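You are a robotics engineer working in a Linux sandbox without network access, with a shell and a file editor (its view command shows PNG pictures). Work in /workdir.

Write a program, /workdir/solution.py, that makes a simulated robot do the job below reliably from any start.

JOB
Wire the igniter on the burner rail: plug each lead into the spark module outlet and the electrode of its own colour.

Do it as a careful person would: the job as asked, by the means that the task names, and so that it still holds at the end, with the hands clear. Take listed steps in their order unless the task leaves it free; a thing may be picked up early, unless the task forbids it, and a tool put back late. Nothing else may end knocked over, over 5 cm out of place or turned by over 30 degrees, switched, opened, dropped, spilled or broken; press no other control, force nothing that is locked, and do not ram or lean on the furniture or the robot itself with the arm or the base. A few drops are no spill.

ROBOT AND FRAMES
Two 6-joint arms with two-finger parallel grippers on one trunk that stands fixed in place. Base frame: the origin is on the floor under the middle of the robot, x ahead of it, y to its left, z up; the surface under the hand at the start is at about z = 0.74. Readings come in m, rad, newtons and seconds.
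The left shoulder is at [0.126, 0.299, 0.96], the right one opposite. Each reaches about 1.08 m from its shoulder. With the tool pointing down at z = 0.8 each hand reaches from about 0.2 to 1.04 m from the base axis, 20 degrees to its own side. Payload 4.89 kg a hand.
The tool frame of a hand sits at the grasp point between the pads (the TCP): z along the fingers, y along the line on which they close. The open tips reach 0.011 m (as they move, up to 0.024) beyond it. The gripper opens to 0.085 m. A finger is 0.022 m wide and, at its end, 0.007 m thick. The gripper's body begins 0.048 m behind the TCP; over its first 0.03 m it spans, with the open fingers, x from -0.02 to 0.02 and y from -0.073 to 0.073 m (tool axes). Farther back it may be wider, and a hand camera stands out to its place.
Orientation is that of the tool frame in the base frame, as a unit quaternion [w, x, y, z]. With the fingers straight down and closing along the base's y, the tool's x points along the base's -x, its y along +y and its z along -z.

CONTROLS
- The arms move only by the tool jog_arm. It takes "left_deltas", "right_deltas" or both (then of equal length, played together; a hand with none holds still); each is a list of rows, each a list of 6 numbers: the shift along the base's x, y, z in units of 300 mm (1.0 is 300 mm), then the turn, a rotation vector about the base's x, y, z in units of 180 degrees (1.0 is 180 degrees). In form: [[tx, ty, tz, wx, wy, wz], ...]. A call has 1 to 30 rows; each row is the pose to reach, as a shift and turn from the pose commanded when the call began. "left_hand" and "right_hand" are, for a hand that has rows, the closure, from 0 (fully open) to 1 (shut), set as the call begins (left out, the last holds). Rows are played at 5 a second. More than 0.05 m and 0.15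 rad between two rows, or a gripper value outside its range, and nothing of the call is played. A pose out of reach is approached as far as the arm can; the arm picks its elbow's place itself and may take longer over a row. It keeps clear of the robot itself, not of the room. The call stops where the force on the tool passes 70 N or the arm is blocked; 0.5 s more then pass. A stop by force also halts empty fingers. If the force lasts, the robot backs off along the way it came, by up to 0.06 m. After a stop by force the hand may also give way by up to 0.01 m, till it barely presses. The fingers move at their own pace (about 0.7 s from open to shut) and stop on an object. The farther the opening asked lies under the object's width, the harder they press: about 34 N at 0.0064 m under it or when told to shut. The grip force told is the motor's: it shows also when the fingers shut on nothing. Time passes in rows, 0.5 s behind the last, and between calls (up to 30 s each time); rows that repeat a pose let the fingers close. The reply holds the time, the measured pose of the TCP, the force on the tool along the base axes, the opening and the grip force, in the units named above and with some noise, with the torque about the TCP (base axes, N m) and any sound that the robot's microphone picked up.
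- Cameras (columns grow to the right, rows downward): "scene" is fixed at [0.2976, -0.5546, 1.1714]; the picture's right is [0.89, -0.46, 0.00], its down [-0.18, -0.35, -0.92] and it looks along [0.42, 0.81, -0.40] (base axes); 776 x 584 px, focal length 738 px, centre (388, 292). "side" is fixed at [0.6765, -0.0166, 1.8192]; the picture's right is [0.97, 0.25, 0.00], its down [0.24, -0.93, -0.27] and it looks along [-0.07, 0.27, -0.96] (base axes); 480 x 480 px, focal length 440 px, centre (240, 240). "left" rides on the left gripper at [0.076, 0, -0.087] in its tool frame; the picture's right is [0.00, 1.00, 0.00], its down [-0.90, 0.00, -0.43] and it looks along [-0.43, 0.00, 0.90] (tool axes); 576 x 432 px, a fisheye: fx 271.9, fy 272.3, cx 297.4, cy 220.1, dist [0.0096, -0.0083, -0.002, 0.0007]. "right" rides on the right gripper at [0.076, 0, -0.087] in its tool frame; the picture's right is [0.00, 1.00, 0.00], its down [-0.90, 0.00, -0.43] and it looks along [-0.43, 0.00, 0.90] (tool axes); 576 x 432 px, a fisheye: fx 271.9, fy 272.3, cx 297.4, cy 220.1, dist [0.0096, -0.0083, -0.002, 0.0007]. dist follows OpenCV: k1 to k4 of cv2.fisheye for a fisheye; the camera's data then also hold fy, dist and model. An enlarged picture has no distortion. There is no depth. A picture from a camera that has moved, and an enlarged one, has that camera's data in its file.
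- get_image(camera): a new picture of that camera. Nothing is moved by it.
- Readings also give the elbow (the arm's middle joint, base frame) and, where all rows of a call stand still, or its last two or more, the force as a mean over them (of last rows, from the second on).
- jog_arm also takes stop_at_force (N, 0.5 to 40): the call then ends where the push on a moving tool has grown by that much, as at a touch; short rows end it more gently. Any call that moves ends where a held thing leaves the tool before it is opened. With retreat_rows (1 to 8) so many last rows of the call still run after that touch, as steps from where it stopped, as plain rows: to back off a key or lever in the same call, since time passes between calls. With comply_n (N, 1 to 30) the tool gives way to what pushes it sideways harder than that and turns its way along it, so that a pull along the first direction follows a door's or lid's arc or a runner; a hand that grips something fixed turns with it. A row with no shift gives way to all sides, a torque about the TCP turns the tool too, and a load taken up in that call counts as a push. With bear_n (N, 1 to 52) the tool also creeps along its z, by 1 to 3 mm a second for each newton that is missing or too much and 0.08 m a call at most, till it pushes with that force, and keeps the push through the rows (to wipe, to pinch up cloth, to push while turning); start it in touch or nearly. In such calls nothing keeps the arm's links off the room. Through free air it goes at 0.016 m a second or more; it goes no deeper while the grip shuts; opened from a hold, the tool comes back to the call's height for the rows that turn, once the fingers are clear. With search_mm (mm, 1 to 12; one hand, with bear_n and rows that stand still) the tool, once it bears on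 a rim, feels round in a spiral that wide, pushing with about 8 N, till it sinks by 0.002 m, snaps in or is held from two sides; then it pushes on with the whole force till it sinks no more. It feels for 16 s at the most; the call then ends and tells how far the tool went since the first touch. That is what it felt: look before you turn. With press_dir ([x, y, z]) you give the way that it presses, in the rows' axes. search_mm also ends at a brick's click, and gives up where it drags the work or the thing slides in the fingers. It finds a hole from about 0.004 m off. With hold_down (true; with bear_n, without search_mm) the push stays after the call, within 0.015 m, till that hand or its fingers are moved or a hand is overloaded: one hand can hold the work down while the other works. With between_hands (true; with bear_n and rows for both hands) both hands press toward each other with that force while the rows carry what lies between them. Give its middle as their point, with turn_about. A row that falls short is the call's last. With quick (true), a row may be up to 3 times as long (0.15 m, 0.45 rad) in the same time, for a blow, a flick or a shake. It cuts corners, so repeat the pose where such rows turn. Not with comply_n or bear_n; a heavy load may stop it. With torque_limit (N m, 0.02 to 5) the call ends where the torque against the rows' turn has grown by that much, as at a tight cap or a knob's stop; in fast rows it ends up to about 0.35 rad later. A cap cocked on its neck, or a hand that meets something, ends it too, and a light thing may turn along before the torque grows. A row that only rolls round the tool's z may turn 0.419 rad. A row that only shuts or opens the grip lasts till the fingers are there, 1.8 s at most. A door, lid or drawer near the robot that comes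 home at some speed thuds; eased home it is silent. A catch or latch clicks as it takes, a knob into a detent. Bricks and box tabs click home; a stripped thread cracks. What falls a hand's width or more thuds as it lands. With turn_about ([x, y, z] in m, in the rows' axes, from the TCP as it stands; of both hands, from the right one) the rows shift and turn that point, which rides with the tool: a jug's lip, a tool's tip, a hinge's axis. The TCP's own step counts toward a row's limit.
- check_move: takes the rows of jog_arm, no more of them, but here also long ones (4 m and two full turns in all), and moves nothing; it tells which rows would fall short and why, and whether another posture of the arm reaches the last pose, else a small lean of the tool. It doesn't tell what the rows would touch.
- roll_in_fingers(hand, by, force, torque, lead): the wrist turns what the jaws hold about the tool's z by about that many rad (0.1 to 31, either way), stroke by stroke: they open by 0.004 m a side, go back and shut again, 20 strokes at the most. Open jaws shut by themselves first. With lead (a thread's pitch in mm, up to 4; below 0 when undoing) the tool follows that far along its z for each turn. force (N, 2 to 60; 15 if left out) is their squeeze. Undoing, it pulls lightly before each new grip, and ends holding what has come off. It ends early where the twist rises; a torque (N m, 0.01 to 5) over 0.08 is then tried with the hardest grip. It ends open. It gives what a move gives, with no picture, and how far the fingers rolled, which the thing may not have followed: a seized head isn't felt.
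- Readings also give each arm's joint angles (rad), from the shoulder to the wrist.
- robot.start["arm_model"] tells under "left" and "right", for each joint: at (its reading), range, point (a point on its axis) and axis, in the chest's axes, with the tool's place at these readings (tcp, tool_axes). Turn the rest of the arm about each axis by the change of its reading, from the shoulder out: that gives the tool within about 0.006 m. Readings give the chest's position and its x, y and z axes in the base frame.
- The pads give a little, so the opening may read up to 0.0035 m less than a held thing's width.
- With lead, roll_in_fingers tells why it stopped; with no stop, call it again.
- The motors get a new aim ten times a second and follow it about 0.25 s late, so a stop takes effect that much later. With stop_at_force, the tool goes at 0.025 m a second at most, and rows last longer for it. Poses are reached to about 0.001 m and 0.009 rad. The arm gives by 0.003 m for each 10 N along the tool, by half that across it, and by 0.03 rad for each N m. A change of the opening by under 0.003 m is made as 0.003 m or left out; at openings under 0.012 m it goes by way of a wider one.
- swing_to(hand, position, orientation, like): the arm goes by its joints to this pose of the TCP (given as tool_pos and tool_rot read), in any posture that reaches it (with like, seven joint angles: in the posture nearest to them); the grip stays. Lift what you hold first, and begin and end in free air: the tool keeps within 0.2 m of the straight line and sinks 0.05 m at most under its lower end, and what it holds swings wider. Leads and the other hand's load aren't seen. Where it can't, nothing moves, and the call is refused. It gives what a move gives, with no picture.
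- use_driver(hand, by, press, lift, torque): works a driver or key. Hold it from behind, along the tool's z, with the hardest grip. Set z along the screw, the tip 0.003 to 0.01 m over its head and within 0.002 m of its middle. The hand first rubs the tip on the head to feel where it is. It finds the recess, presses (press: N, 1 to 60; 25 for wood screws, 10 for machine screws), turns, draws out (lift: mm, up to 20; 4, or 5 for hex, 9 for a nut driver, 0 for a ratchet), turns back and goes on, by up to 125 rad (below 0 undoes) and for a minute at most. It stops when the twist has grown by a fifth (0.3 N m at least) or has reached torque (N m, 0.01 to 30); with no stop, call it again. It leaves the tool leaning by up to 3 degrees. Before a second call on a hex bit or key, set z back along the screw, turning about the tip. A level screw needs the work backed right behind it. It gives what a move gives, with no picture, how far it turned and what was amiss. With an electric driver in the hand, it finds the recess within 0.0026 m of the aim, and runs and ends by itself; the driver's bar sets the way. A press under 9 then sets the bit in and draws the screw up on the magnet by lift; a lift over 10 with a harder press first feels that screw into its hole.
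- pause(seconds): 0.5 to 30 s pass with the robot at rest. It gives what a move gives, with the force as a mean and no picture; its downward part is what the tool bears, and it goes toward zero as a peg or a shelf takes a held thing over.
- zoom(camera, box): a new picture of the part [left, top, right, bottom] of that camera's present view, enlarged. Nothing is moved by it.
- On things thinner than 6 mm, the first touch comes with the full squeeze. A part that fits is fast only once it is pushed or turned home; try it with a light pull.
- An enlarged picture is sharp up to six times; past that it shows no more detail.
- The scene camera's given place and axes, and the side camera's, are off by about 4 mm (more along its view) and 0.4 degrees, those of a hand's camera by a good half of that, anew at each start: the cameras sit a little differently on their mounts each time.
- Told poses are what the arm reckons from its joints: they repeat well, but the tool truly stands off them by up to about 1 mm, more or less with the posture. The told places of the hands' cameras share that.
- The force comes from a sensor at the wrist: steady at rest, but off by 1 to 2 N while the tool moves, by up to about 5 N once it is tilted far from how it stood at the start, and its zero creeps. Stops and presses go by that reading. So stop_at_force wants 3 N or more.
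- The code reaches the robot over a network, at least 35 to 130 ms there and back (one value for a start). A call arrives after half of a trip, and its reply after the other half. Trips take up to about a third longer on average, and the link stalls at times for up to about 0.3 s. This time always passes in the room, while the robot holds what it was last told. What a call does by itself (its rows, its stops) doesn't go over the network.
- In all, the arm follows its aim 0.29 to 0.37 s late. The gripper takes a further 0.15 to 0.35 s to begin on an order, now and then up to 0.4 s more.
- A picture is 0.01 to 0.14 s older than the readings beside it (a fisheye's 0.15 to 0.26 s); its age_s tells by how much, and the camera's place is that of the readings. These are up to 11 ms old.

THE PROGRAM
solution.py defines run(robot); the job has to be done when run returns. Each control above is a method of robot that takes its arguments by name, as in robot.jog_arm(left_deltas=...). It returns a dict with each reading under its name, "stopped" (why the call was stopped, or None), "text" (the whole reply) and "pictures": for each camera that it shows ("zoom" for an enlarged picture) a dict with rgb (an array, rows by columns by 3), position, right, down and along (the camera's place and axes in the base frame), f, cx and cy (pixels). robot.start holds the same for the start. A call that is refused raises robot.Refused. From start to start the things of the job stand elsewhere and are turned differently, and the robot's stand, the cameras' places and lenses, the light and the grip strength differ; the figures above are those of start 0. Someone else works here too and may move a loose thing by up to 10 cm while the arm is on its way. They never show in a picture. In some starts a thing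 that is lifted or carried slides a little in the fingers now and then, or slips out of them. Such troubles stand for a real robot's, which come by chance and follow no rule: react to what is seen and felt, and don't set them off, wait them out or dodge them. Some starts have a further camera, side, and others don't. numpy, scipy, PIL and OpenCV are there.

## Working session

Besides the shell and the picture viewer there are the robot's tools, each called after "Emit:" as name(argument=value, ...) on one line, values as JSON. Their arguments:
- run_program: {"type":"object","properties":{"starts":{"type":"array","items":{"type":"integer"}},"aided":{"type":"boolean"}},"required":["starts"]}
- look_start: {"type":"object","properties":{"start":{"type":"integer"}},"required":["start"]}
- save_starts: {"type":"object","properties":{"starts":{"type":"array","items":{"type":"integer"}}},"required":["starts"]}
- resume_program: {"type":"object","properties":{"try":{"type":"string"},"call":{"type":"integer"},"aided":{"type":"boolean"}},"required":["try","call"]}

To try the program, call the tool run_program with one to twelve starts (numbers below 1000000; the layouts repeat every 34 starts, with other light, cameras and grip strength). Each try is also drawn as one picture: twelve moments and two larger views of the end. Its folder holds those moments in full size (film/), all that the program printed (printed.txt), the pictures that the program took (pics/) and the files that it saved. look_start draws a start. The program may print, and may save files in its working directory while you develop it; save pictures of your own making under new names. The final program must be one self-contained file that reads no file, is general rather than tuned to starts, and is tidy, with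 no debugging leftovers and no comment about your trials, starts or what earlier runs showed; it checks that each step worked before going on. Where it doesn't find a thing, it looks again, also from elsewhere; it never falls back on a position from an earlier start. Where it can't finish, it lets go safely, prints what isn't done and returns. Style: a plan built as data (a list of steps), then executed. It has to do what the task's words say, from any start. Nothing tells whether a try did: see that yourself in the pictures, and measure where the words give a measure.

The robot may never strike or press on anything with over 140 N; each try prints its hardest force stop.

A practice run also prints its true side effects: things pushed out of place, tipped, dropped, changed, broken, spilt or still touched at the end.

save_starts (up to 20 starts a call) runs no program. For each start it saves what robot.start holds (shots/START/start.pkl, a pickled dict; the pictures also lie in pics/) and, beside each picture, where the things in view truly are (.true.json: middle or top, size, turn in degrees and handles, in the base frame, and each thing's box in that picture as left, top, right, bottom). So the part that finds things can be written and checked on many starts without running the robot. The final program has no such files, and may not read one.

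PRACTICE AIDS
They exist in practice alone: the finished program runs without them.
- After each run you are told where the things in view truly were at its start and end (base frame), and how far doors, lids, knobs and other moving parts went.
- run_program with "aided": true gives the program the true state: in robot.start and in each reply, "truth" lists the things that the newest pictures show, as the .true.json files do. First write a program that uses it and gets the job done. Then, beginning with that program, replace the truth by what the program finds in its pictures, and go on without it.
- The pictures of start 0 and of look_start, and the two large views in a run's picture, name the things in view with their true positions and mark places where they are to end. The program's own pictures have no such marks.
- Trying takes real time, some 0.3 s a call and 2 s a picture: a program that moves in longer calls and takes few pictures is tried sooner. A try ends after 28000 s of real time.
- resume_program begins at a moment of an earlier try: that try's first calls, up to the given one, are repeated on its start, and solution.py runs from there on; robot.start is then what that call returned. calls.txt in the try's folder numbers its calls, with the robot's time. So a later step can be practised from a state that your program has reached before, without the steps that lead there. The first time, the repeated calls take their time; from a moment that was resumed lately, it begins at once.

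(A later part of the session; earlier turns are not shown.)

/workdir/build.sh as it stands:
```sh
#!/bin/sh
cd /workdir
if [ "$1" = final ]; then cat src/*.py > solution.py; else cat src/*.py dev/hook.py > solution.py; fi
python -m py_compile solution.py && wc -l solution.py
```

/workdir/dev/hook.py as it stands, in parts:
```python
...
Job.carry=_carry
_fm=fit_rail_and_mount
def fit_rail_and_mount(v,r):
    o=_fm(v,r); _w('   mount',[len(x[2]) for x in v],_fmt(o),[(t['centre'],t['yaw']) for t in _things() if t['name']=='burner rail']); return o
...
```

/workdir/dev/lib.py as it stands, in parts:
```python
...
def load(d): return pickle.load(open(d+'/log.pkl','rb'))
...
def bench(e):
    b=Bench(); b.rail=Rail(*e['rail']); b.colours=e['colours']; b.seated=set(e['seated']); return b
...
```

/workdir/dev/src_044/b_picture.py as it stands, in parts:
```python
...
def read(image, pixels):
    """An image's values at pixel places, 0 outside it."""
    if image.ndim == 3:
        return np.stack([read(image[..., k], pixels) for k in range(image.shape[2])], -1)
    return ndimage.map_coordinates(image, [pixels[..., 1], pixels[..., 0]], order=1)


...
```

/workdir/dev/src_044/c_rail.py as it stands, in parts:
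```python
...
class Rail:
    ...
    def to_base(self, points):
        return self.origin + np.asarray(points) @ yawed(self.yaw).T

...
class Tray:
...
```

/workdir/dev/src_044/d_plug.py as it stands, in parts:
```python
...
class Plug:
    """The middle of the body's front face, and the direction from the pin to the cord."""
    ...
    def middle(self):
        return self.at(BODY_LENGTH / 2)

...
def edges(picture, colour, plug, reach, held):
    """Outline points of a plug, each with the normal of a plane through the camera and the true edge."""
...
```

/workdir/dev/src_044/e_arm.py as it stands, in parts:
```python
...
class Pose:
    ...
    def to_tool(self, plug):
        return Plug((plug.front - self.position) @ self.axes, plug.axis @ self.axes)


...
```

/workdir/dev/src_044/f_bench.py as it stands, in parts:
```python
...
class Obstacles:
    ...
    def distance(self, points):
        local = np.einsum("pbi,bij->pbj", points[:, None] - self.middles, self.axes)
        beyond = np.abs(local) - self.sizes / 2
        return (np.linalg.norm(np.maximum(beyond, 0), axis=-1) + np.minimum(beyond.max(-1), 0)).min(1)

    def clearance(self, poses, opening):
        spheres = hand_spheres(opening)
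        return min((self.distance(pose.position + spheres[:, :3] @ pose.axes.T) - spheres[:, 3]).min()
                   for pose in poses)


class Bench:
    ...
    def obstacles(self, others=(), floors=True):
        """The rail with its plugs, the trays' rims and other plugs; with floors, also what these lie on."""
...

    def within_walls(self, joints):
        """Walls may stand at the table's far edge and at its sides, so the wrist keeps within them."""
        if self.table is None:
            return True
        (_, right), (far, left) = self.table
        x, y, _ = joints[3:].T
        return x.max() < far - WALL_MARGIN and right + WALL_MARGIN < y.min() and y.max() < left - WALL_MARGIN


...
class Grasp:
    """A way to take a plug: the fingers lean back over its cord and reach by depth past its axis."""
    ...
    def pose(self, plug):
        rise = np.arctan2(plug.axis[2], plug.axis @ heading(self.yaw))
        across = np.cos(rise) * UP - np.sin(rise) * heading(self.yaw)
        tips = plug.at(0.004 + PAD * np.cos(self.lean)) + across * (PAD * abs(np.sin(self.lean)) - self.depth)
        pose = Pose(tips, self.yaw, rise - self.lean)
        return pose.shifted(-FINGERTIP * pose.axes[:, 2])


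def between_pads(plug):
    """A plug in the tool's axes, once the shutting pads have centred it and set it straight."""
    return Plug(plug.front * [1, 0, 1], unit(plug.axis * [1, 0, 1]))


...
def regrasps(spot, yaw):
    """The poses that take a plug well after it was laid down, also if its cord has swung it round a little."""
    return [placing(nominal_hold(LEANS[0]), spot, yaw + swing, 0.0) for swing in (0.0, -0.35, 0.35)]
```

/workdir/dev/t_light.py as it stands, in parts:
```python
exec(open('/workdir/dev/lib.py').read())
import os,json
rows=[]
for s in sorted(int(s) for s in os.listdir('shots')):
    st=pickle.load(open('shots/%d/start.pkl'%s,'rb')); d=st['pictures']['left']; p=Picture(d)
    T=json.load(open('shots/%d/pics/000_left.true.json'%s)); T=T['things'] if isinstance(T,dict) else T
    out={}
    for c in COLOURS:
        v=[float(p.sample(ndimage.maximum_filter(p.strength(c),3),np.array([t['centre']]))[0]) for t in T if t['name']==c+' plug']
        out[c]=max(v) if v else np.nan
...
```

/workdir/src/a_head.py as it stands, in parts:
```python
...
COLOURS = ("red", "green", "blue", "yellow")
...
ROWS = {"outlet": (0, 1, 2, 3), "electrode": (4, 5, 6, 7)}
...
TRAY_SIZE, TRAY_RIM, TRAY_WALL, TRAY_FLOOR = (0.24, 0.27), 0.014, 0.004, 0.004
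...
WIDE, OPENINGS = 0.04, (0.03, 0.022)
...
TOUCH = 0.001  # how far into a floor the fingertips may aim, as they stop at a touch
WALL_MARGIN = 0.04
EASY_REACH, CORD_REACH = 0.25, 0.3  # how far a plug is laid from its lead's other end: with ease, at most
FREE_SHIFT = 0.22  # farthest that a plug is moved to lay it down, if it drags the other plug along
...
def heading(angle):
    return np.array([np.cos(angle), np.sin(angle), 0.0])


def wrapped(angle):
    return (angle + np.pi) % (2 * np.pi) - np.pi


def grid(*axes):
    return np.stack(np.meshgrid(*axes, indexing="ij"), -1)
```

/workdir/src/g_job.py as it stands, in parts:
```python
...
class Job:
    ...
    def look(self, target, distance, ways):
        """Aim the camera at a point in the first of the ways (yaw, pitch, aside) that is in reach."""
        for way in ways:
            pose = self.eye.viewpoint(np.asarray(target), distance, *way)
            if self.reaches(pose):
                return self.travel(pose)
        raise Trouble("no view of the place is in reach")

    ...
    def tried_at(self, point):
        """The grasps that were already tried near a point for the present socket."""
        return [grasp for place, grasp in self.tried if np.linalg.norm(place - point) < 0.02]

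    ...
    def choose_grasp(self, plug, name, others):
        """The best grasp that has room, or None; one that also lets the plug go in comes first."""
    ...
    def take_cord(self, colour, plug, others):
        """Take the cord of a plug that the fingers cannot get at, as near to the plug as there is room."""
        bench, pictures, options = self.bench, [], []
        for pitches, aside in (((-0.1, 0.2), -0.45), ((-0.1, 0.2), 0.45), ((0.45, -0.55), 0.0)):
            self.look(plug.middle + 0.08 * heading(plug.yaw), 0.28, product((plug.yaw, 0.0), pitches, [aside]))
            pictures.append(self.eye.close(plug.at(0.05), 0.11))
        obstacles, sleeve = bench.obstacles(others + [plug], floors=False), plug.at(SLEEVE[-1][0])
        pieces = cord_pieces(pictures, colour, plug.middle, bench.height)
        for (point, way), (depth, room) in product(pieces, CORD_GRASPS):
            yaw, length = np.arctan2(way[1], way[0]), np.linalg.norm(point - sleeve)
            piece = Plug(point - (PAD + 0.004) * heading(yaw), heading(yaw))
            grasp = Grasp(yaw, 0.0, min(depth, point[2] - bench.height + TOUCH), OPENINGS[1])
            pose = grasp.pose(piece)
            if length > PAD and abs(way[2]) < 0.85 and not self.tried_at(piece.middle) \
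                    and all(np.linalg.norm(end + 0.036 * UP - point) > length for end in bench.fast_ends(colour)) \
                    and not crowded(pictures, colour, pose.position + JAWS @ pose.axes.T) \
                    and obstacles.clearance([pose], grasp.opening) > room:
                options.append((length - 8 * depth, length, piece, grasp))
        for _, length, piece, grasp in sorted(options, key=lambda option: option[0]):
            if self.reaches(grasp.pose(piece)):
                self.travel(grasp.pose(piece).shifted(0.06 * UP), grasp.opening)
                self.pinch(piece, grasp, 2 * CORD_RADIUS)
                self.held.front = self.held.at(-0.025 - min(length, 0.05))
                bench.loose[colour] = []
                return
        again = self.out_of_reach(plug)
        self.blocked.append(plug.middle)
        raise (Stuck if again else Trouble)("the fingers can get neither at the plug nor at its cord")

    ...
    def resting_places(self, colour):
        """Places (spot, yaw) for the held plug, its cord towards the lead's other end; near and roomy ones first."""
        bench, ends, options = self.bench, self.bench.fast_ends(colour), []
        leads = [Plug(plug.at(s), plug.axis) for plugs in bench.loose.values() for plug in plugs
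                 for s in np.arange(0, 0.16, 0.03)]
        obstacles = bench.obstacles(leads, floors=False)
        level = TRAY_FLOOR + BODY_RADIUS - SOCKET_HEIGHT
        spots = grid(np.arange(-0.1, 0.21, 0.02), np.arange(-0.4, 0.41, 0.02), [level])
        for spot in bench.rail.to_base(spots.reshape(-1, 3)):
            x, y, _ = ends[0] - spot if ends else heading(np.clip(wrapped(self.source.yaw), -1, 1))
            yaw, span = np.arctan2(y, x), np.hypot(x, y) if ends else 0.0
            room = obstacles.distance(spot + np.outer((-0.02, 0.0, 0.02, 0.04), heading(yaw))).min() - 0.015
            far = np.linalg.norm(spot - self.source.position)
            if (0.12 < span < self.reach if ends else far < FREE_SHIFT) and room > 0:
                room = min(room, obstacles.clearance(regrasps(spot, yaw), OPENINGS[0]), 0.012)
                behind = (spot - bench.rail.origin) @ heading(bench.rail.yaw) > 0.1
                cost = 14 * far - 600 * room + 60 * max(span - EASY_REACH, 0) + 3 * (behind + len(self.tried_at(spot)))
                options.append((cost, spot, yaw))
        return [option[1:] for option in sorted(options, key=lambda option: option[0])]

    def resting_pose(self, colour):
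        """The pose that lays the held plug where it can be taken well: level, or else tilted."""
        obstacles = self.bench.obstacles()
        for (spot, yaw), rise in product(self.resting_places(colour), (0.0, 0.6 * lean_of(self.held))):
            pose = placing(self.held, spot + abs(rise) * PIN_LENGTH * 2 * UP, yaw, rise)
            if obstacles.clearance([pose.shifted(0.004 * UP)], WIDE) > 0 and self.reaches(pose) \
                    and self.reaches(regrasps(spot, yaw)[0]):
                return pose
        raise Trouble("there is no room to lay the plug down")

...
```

```bash
cd /workdir && cat > dev/t_rest4.py <<'E'
import sys,glob,json,pickle,re,time,numpy as np
from multiprocessing import Pool
exec(''.join(open(f).read() for f in sorted(glob.glob('/workdir/src/*.py'))))
TAB={}
for d in glob.glob('/workdir/runs/0[234]*/dbg.txt'):
    n=int(re.search(r'start(\d+)',d)[1]); m=re.search(r'END table (\[\[.*?\]\])',open(d).read())
    if m: TAB[n%34]=np.array(eval(m[1]))
class R: pass
def setup(n):
    r=R(); r.start=pickle.load(open('/workdir/shots/%d/start.pkl'%n,'rb')); r.Refused=Exception
    T={}
    for f in glob.glob('/workdir/shots/%d/pics/*.true.json'%n):
        for t in json.load(open(f))['things']: T[(t['name'],tuple(t['centre']))]=t
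    T=list(T.values()); j=Job(r); b=j.bench
    rail=[t for t in T if t['name']=='burner rail'][0]
    b.rail=Rail(np.array(rail['centre'][:2]+[0.7925]),np.radians(rail['yaw']+90))
    b.table=TAB.get(n); b.trays=[Tray(np.array(t['centre'][:2]+[0.74]),np.radians(t['yaw']),np.array(TRAY_SIZE)) for t in T if 'tray' in t['name']]
    b.colours={(c,row):ROWS[row][k] for k,c in enumerate(COLOURS) for row in ROWS}
    P={c:[] for c in COLOURS}
    for t in T:
        if t['name'].endswith(' plug'):
            a=heading(np.radians(t['yaw']+90)); P[t['name'].split()[0]].append(Plug(np.array(t['centre'])-0.011*a,a))
    return j,P
def one(n):
    j,P=setup(n); b=j.bench; out=['%2d rail %.2f near %s:'%(n,b.rail.origin[0],None if b.table is None else b.table[0,0])]
    for c in COLOURS:
        for p in P[c][:]:
            if np.linalg.norm(p.middle-b.rail.origin)>min(np.linalg.norm(q.middle-b.rail.origin) for q in P[c])+1e-6: continue
            b.loose={k:[q for q in v] for k,v in P.items()}
            others=[q for v in P.values() for q in v if q is not p]
            g=j.choose_grasp(p,(c,'outlet'),others)
            if g is None: out.append(c[0]+' NONE'); continue
            b.loose[c]=[q for q in P[c] if q is not p]
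            g10=Grasp(g.yaw,min(g.lean,np.radians(10)),g.depth,g.opening)
            j.source=g10.pose(p); j.held=between_pads(j.source.to_tool(p)); t=time.time()
            try: r=j.resting_pose(c); s='%s'%(r.position-j.source.position)[:2].round(2)
            except Trouble: s='NOREST'
            out.append('%s l%.0f %s %.0fs'%(c[0],np.degrees(g.lean),s,time.time()-t))
    return ' | '.join(out)
if __name__=='__main__':
    with Pool(8) as p: print('\n'.join(p.map(one,[int(a) for a in sys.argv[1:]] or range(34))))
E
nproc; time python dev/t_rest4.py
```

```text
2multiprocessing.pool.RemoteTraceback: 
"""
Traceback (most recent call last):
  File "/workdir/dev/t_rest4.py", line 25, in one
    j,P=setup(n); b=j.bench; out=['%2d rail %.2f near %s:'%(n,b.rail.origin[0],None if b.table is None else b.table[0,0])]
        ~~~~~^^^
  File "/workdir/dev/t_rest4.py", line 15, in setup
    rail=[t for t in T if t['name']=='burner rail'][0]
         ~~~~~~~~~~~~~~~~~~~~~~~~~~~~~~~~~~~~~~~~~~^^^
IndexError: list index out of range
"""

The above exception was the direct cause of the following exception:

Traceback (most recent call last):
  File "/workdir/dev/t_rest4.py", line 41, in <module>
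    with Pool(8) as p: print('\n'.join(p.map(one,[int(a) for a in sys.argv[1:]] or range(34))))
                                       ~~~~~^^^^^^^^^^^^^^^^^^^^^^^^^^^^^^^^^^^^^^^^^^^^^^^^^
IndexError: list index out of range

real	0m35.277s
user	1m7.225s
sys	0m0.502s
```

```bash
cd /workdir && python - <<'E'
p='dev/t_rest4.py'; s=open(p).read()
s=s.replace("for f in glob.glob('/workdir/shots/%d/pics/*.true.json'%n):","for f in sum([glob.glob('/workdir/shots/%d/pics/*.true.json'%k) for k in range(n,160,34)],[]):")
s=s.replace("    j,P=setup(n); b=j.bench;","    try: j,P=setup(n)\n    except IndexError: return '%d no rail'%n\n    b=j.bench;").replace('Pool(8)','Pool(2)')
open(p,'w').write(s)
E
time python dev/t_rest4.py
```

```text
 0 rail 0.73 near 0.344: | r l45 NOREST 0s | g l35 NOREST 0s | b l45 [-0.09 -0.07] 0s | y l45 [ 0. -0.] 0s
 1 rail 0.67 near 0.312: | r l40 [-0.13  0.  ] 0s | g l35 [-0.11  0.06] 0s | b l45 [0.01 0.  ] 0s | y l45 [ 0.02 -0.01] 0s
 2 rail 0.69 near 0.408: | r l45 [0.05 0.  ] 0s | g l30 [-0.    0.02] 0s | b l30 [-0.03 -0.02] 0s | y l30 [-0.05 -0.03] 0s
 3 rail 0.71 near 0.44: | r l25 [-0.13 -0.01] 0s | g l25 [-0.1  0.1] 0s | b l45 [-0.04 -0.08] 0s | y l35 [ 0.   -0.01] 0s
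 4 rail 0.69 near 0.368: | r l40 [ 0.02 -0.01] 1s | g l40 [-0. -0.] 0s | b l45 [ 0.03 -0.03] 0s | y l40 [-0.04 -0.  ] 0s
 5 rail 0.70 near 0.384: | r l45 [0.03 0.01] 0s | g l45 [0.03 0.  ] 0s | b l45 [0.02 0.01] 0s | y l45 [ 0.02 -0.01] 0s
 6 rail 0.74 near 0.452: | r l30 NOREST 1s | g l10 NOREST 1s | b l40 [-0.12  0.16] 0s | y l35 [-0.12  0.04] 0s
 7 rail 0.72 near 0.424: | r l40 [ 0.02 -0.01] 0s | g l30 NOREST 1s | b l45 [-0.11  0.12] 0s | y l45 [ 0.   -0.01] 0s
 8 rail 0.67 near 0.396: | r l45 [-0.01 -0.  ] 0s | g l35 [-0.    0.02] 0s | b l40 [-0.11 -0.04] 0s | y l35 [-0.13 -0.01] 0s
 9 rail 0.70 near None: | r l40 [ 0. -0.] 0s | g l25 [-0.09  0.17] 1s | b l40 [-0.12 -0.01] 0s | y l35 [-0.13 -0.03] 0s
10 rail 0.75 near None: | r l45 [ 0.05 -0.02] 0s | g l45 [0.05 0.04] 0s | b l45 [ 0.02 -0.01] 0s | y l45 [-0.   -0.01] 0s
11 rail 0.68 near 0.336: | r l45 [-0.1 -0.1] 0s | g l35 [-0.13  0.01] 0s | b l45 [0.03 0.01] 0s | y l45 [0.02 0.  ] 0s
12 rail 0.67 near None: | r l45 [-0.  0.] 0s | g l40 [0.01 0.02] 0s | b l45 [-0.    0.01] 0s | y l45 [ 0.   -0.01] 0s
13 rail 0.70 near None: | r l45 [ 0.02 -0.  ] 0s | g l30 [0.01 0.09] 1s | b l45 [-0.04 -0.08] 0s | y l40 [ 0.01 -0.03] 0s
14 rail 0.67 near None: | r l45 [-0.07  0.07] 0s | g l35 [0.01 0.01] 0s | b l45 [-0.09  0.16] 0s | y l35 [-0.11  0.05] 0s
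15 rail 0.68 near None: | r l35 [-0.11 -0.05] 0s | g l25 [-0.12 -0.01] 0s | b l45 [-0.   -0.01] 0s | y l30 [-0.02 -0.  ] 0s
16 rail 0.69 near None: | r l45 [-0.02  0.08] 0s | g l25 [-0.04  0.2 ] 0s | b l45 [ 0.1  -0.02] 0s | y l45 [ 0.1  -0.03] 0s
17 rail 0.74 near 0.372: | r l45 [0.04 0.09] 0s | g l30 [0.01 0.2 ] 0s | b l45 [0.04 0.01] 0s | y l45 [ 0.03 -0.01] 0s
18 rail 0.69 near 0.384: | r l45 [0.03 0.07] 1s | g l35 [0.01 0.02] 0s | b l45 [ 0.12 -0.01] 0s | y l45 [ 0.   -0.01] 0s
19 rail 0.67 near None: | r l45 [ 0.03 -0.01] 0s | g l40 [0.02 0.01] 0s | b l45 [0.08 0.02] 0s | y l45 [0.05 0.  ] 0s
20 rail 0.75 near 0.396: | r l45 [ 0.01 -0.  ] 0s | g l35 [0.03 0.09] 1s | b l45 [0.08 0.02] 0s | y l45 [0.07 0.  ] 0s
21 rail 0.71 near None: | r l45 [ 0.06 -0.  ] 0s | g l45 [0.06 0.03] 0s | b l45 [-0.02 -0.09] 0s | y l45 [ 0.03 -0.01] 0s
22 rail 0.76 near None: | r l35 [-0.    0.01] 0s | g l25 NOREST 1s | b l45 [ 0.02 -0.03] 0s | y l45 [ 0.01 -0.02] 0s
23 rail 0.73 near None: | r l45 [-0.    0.09] 0s | g l25 [-0.03  0.2 ] 0s | b l45 [0.05 0.02] 0s | y l45 [0.05 0.01] 0s
24 rail 0.73 near 0.404: | r l35 NOREST 1s | g l25 NOREST 1s | b l45 [0.01 0.  ] 0s | y l40 [ 0.   -0.01] 0s
25 rail 0.71 near 0.336: | r l45 [ 0.01 -0.  ] 0s | g l40 [0.01 0.01] 0s | b l45 [-0.06 -0.08] 0s | y l35 [-0.08 -0.19] 0s
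26 rail 0.69 near 0.34: | r l45 [0.03 0.01] 0s | g l35 [0. 0.] 0s | b l45 [ 0.12 -0.01] 0s | y l45 [ 0.09 -0.03] 0s
27 rail 0.71 near 0.34: | r l40 [0.02 0.02] 0s | g l25 [-0.07  0.01] 0s | b l45 [0.01 0.01] 0s | y l45 [ 0.01 -0.01] 0s
28 rail 0.69 near 0.388: | r l40 [-0.04  0.09] 0s | g l10 [-0.08  0.2 ] 0s | b l45 [0. 0.] 0s | y l45 [ 0.02 -0.01] 0s
29 rail 0.74 near 0.372: | r l45 [0.02 0.09] 0s | g l30 [0.04 0.2 ] 0s | b l35 [-0.05 -0.02] 0s | y l35 [-0.05 -0.01] 0s
30 rail 0.71 near 0.3993: | r l35 [0.02 0.06] 0s | g l30 [0.04 0.17] 1s | b l45 [ 0.02 -0.02] 0s | y l45 [-0.   -0.01] 0s
31 rail 0.68 near 0.376: | r l35 [0.02 0.07] 1s | g l25 [0.02 0.18] 1s | b l45 [0.11 0.02] 0s | y l45 [ 0.02 -0.  ] 0s
32 rail 0.71 near 0.3818: | r l35 [0.01 0.01] 0s | g l30 NOREST 1s | b l45 [ 0.04 -0.01] 0s | y l45 [ 0.03 -0.02] 0s
33 rail 0.69 near 0.36: | r l45 [0.06 0.01] 0s | g l45 [0.03 0.02] 0s | b l45 [-0.01 -0.  ] 0s | y l45 [ 0.01 -0.01] 0s
real	0m41.236s
user	1m11.884s
sys	0m0.341s
```

```bash
cd /workdir && python - <<'E'
p='src/g_job.py'; s=open(p).read()
old=s[s.index("        spots = grid(np.arange(-0.1, 0.21, 0.02)"):s.index("    def resting_pose")]
new='''        spots = grid(np.arange(-0.22, 0.21, 0.02), np.arange(-0.4, 0.41, 0.02), [level])
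        for spot in filter(bench.on_table, bench.rail.to_base(spots.reshape(-1, 3))):
            x, y, _ = ends[0] - spot if ends else heading(np.clip(wrapped(self.source.yaw), -1, 1))
            yaw, span = np.arctan2(y, x), np.hypot(x, y) if ends else 0.0
            room = obstacles.distance(spot + np.outer((-0.02, 0.0, 0.02, 0.04), heading(yaw))).min() - 0.015
            far = np.linalg.norm(spot - self.source.position)
            if (0.12 < span < self.reach if ends else far < FREE_SHIFT) and room > 0:
                room = min(room, obstacles.clearance(regrasps(spot, yaw), OPENINGS[0]), 0.012)
                remote = abs((spot - bench.rail.origin) @ heading(bench.rail.yaw)) > 0.11
                cost = 14 * far - 600 * room + 60 * max(span - EASY_REACH, 0) + 3 * (remote + len(self.tried_at(spot)))
                options.append((cost, spot, yaw))
        return [option[1:] for option in sorted(options, key=lambda option: option[0])]

'''
s=s.replace(old,new)
old="(((-0.1, 0.2), -0.45), ((-0.1, 0.2), 0.45), ((0.45, -0.55), 0.0))"
new="(((-0.1, 0.2, 0.6), -0.45), ((-0.1, 0.2, 0.6), 0.45), ((0.45, -0.55), 0.0))"
assert old in s; s=s.replace(old,new)
open(p,'w').write(s)
p='src/f_bench.py'; s=open(p).read()
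old="    def within_walls(self, joints):\n"
new='''    def on_table(self, point):
        """Whether a point lies well in from the table's edges."""
        return self.table is None or bool(np.all((self.table - point[:2]) * [[-1], [1]] > EDGE_MARGIN))

'''+old
s=s.replace(old,new); open(p,'w').write(s)
p='src/a_head.py'; s=open(p).read()
s=s.replace("WALL_MARGIN = 0.04\n","WALL_MARGIN, EDGE_MARGIN = 0.04, 0.06\n"); open(p,'w').write(s)
E
awk 'length>120' src/*.py; python dev/t_rest4.py 0 6 7 22 24 32 28 16 23 17 29 31
cat > dev/t_view.py <<'E'
import sys; sys.argv=sys.argv[:1]
exec(open('/workdir/dev/t_rest4.py').read().split("def one")[0])
for n in (6,28,0,24,3,22):
    j,P=setup(n); j.travel=lambda pose,opening=None: None
    for c in ('green','yellow'):
      for p in P[c]:
        o=[]
        for yaw in (p.yaw,1.5,-1.5):
          q=Plug(p.front,heading(yaw))
          for pitches, aside in (((-0.1, 0.2, 0.6), -0.45), ((-0.1, 0.2, 0.6), 0.45), ((0.45, -0.55), 0.0)):
            try: j.look(q.middle + 0.08 * heading(q.yaw), 0.28, product((q.yaw, 0.0), pitches, [aside])); o.append('ok')
            except Trouble: o.append('NO')
          for aside in (-0.55,0.55):
            try: j.look(q.middle, 0.29, [(y, pitch, aside) for y in (q.yaw, 0.0) for pitch in (-0.1, 0.2)]); o.append('m')
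            except Trouble: o.append('M-')
        print(n,c,p.middle.round(2),*o)
E
python dev/t_view.py
```

```text
 0 rail 0.73 near 0.344: | r l45 [-0.01  0.09] 0s | g l35 [0.01 0.01] 0s | b l45 [-0.09 -0.07] 0s | y l45 [ 0. -0.] 0s
 6 rail 0.74 near 0.452: | r l30 [-0.13 -0.02] 0s | g l10 [-0.12  0.04] 0s | b l40 [-0.12  0.16] 0s | y l35 [-0.12  0.04] 0s
 7 rail 0.72 near 0.424: | r l40 [-0.1   0.07] 0s | g l30 [-0.12  0.06] 0s | b l45 [-0.11  0.12] 0s | y l45 [ 0.   -0.01] 0s
22 rail 0.76 near None: | r l35 [-0.12  0.  ] 0s | g l25 [-0.13  0.  ] 0s | b l45 [ 0.02 -0.03] 0s | y l45 [ 0.01 -0.02] 0s
24 rail 0.73 near 0.404: | r l35 [-0.13  0.01] 0s | g l25 [-0.13  0.01] 0s | b l45 [-0.13  0.02] 0s | y l40 [ 0.   -0.01] 0s
32 rail 0.71 near 0.3818: | r l35 [-0.13 -0.  ] 0s | g l30 [-0.11  0.05] 0s | b l45 [-0.04 -0.08] 0s | y l45 [ 0.03 -0.02] 0s
28 rail 0.69 near 0.388: | r l40 [-0.04  0.09] 0s | g l10 [-0.08  0.2 ] 0s | b l45 [-0.11 -0.04] 0s | y l45 [ 0.02 -0.01] 0s
16 rail 0.69 near None: | r l45 [-0.02  0.08] 0s | g l25 [-0.13 -0.  ] 0s | b l45 [-0.05 -0.09] 0s | y l45 [ 0.1  -0.03] 0s
23 rail 0.73 near None: | r l45 [-0.    0.09] 0s | g l25 [-0.14 -0.01] 0s | b l45 [-0.13 -0.01] 0s | y l45 [0.05 0.01] 0s
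17 rail 0.74 near 0.372: | r l45 [-0.    0.09] 0s | g l30 [-0.03  0.2 ] 0s | b l45 [-0.12 -0.01] 0s | y l45 [ 0.03 -0.01] 0s
29 rail 0.74 near 0.372: | r l45 [0.02 0.09] 0s | g l30 [0.04 0.2 ] 0s | b l35 [-0.05 -0.02] 1s | y l35 [-0.05 -0.01] 0s
31 rail 0.68 near 0.376: | r l35 [-0.12  0.04] 0s | g l25 [-0.13 -0.01] 0s | b l45 [-0.1  -0.07] 0s | y l45 [ 0.02 -0.  ] 0s
6 green [ 0.71 -0.06  0.75] ok ok ok m m ok ok ok m m ok ok ok m m
6 green [ 0.71 -0.11  0.75] ok ok ok m M- ok ok ok m m ok ok ok m m
6 yellow [0.74 0.69 0.75] ok ok ok m m ok ok ok m m ok ok ok m m
6 yellow [0.74 0.64 0.75] ok ok ok m m ok ok ok m m ok ok ok m m
28 green [ 0.74 -0.07  0.75] ok ok ok m m ok ok ok m m ok ok ok m m
28 green [ 0.76 -0.11  0.75] ok ok ok m M- ok ok ok m M- ok ok ok m m
28 yellow [0.61 0.75 0.75] ok ok ok m m ok ok ok m m ok ok ok m m
28 yellow [0.62 0.7  0.75] ok ok ok m m ok ok ok m m ok ok ok m m
0 green [ 0.6  -0.09  0.75] ok ok ok m m ok ok ok m m ok ok ok m m
0 green [ 0.6  -0.14  0.75] ok ok ok m m ok ok ok m m ok ok ok m m
0 yellow [0.72 0.72 0.75] ok ok ok M- m ok ok ok m m ok ok ok m m
0 yellow [0.71 0.67 0.75] ok ok ok m m ok ok ok m m ok ok ok m m
24 green [ 0.66 -0.05  0.75] ok ok ok m m ok ok ok m m ok ok ok m m
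24 green [ 0.66 -0.1   0.75] ok ok ok m m ok ok ok m m ok ok ok m m
24 yellow [0.72 0.7  0.75] ok ok ok M- m ok ok ok m m ok ok ok m m
24 yellow [0.72 0.65 0.75] ok ok ok m m ok ok ok m m ok ok ok m m
3 green [0.73 0.05 0.75] ok ok ok m m ok ok ok m m ok ok ok m m
3 green [0.71 0.   0.75] ok ok ok m m ok ok ok m m ok ok ok m m
3 yellow [0.73 0.83 0.75] ok ok ok M- m ok ok ok m m ok ok ok m m
3 yellow [0.72 0.78 0.75] ok ok ok m m ok ok ok m m ok ok ok m m
22 green [ 0.73 -0.01  0.75] ok ok ok m m ok ok ok m m ok ok ok m m
22 green [ 0.73 -0.05  0.75] ok ok ok m m ok ok ok m m ok ok ok m m
22 yellow [0.71 0.79 0.75] ok ok ok m m ok ok ok m m ok ok ok m m
22 yellow [0.69 0.74 0.75] ok ok ok m m ok ok ok m m ok ok ok m m
```

```bash
cd /workdir && python - <<'E'
p='src/g_job.py'; s=open(p).read()
old=s[s.index("            x, y, _ = ends[0] - spot if ends"):s.index("                room = min(room, obstacles.clearance(regrasps")]
new='''            far = np.linalg.norm(spot - self.source.position)
            x, y, _ = ends[0] - spot if ends else heading(np.clip(wrapped(self.source.yaw), -1, 1))
            yaw, span = np.arctan2(y, x), np.hypot(x, y) if ends else far
            room = obstacles.distance(spot + np.outer((-0.02, 0.0, 0.02, 0.04), heading(yaw))).min() - 0.015
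            if (span > 0.12 or not ends) and span < self.reach and room > 0:
'''
s=s.replace(old,new); open(p,'w').write(s)
p='src/a_head.py'; s=open(p).read()
s=''.join(l for l in s.splitlines(True) if not l.startswith('FREE_SHIFT'))
s=s.replace("# how far a plug is laid from its lead's other end: with ease, at most","# how far a plug is laid from its lead's other end: with ease, at most")
open(p,'w').write(s)
p='dev/t_rest4.py'; s=open(p).read()
s=s.replace("    return j,P\n","""    import os
    if os.environ.get('SH'):
        d=np.array(eval(os.environ['SH'])+[0]); sh=lambda m: d*[1,np.sign(m[1]-b.rail.origin[1]),1]
        for v in P.values():
            for p in v: p.front=p.front+sh(p.front)
        for t in b.trays: t.middle=t.middle+sh(t.middle)
    return j,P
""")
open(p,'w').write(s)
E
grep -n FREE_SHIFT src/*.py; SH='[0.07,0.07]' python dev/t_rest4.py 0 3 6 7 22 24 28 32 16 23 17 29 31 | sed 's/ [0-9]s//g'; echo;  SH='[0.0,0.1]' python dev/t_rest4.py 0 3 6 7 22 24 28 32 | sed 's/ [0-9]s//g'
```

```text
 0 rail 0.73 near 0.344: | r l25 [0.01 0.1 ] | g l10 [0.01 0.21] | b l35 [-0.05 -0.08] | y l25 [-0.15 -0.07]
 3 rail 0.71 near 0.44: | r l0 [-0.14  0.02] | g l0 [-0.12  0.09] | b l30 [-0.01 -0.09] | y l10 [-0.15 -0.06]
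 6 rail 0.74 near 0.452: | r l10 [-0.1   0.09] | g l-15 [-0.1  0.2] | b l25 [-0.12 -0.03] | y l10 [-0.13 -0.02]
 7 rail 0.72 near 0.424: | r l20 [-0.08  0.1 ] | g l0 [-0.08  0.21] | b l35 [-0.07 -0.09] | y l25 [-0.13 -0.05]
22 rail 0.76 near None: | r l10 [-0.09  0.08] | g l-15 [-0.12  0.17] | b l45 [ 0.01 -0.02] | y l25 [-0.06 -0.17]
24 rail 0.73 near 0.404: | r l10 [-0.13  0.01] | g l0 [-0.11  0.11] | b l25 [-0.08 -0.09] | y l20 [-0.12 -0.18]
28 rail 0.69 near 0.388: | r l10 [-0.04  0.08] | g l-30 [-0.18  0.08] | b l35 [-0.11 -0.07] | y l35 [-0.11 -0.06]
32 rail 0.71 near 0.3818: | r l10 [-0.12  0.  ] | g l10 [-0.13  0.02] | b l45 [ 0.01 -0.1 ] | y l30 [-0.   -0.21]
16 rail 0.69 near None: | r l25 [-0.01  0.09] | g l-15 [-0.14  0.07] | b l45 [-0.03 -0.08] | y l45 [-0.06 -0.2 ]
23 rail 0.73 near None: | r l25 [-0.05  0.08] | g l-15 [-0.08  0.19] | b l30 [-0.08 -0.09] | y l25 [-0.1  -0.11]
17 rail 0.74 near 0.372: | r l25 [0.01 0.1 ] | g l0 [-0.02  0.21] | b l35 [-0.09 -0.08] | y l30 [-0.08 -0.2 ]
29 rail 0.74 near 0.372: | r l25 [0.   0.09] | g l0 [-0.01  0.21] | b l10 [-0.09 -0.01] | y l10 [-0.1  -0.02]
31 rail 0.68 near 0.376: | r l10 [-0.12  0.02] | g l0 [-0.1   0.13] | b l45 [ 0.03 -0.09] | y l40 [-0.11 -0.14]

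 0 rail 0.73 near 0.344: | r l40 [0.08 0.13] | g l25 [0.09 0.21] | b l45 [ 0.02 -0.09] | y l35 [-0.   -0.21]
 3 rail 0.71 near 0.44: | r l10 [-0.05  0.11] | g l10 [-0.09  0.1 ] | b l45 [ 0.02 -0.1 ] | y l25 [-0.02 -0.21]
 6 rail 0.74 near 0.452: | r l20 [-0.03  0.1 ] | g l0 [-0.03  0.23] | b l35 [ 0.01 -0.09] | y l30 [-0.12 -0.06]
 7 rail 0.72 near 0.424: | r l30 [-0.    0.09] | g l10 [-0.01  0.2 ] | b l45 [ 0.03 -0.09] | y l35 [ 0.02 -0.21]
22 rail 0.76 near None: | r l25 [-0.02  0.09] | g l0 [-0.03  0.2 ] | b l45 [ 0.02 -0.03] | y l45 [-0.01 -0.2 ]
24 rail 0.73 near 0.404: | r l25 [-0.01  0.1 ] | g l10 [-0.01  0.21] | b l40 [ 0.01 -0.1 ] | y l30 [-0.01 -0.21]
28 rail 0.69 near 0.388: | r l25 [-0.01  0.09] | g l-15 [-0.05  0.2 ] | b l45 [ 0.08 -0.07] | y l40 [ 0.11 -0.18]
32 rail 0.71 near 0.3818: | r l30 [-0.01  0.09] | g l20 [0.01 0.21] | b l45 [ 0.02 -0.11] | y l45 [ 0.01 -0.22]
```

```bash
cd /workdir && python - <<'E'
p='dev/hook.py'; s=open(p).read()
s=s.replace("_DEV={}","_DEV={'lay':{('green','outlet'),('red','outlet'),('yellow','outlet'),('blue','outlet')}}")
s=s.replace("_fm=fit_rail_and_mount\n","""_pi=Job.plug_in
def _plug(self,name):
    if name in _DEV.get('lay',()): _DEV['lay'].discard(name); return False
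    return _pi(self,name)
Job.plug_in=_plug
_fm=fit_rail_and_mount
""")
open(p,'w').write(s)
E
./build.sh; python -c "print([(n,n%34) for n in (380,312,368,374,347,362,364,372,343,349,350,363)])"
```

```text
1461 solution.py
[(380, 6), (312, 6), (368, 28), (374, 0), (347, 7), (362, 22), (364, 24), (372, 32), (343, 3), (349, 9), (350, 10), (363, 23)]
```

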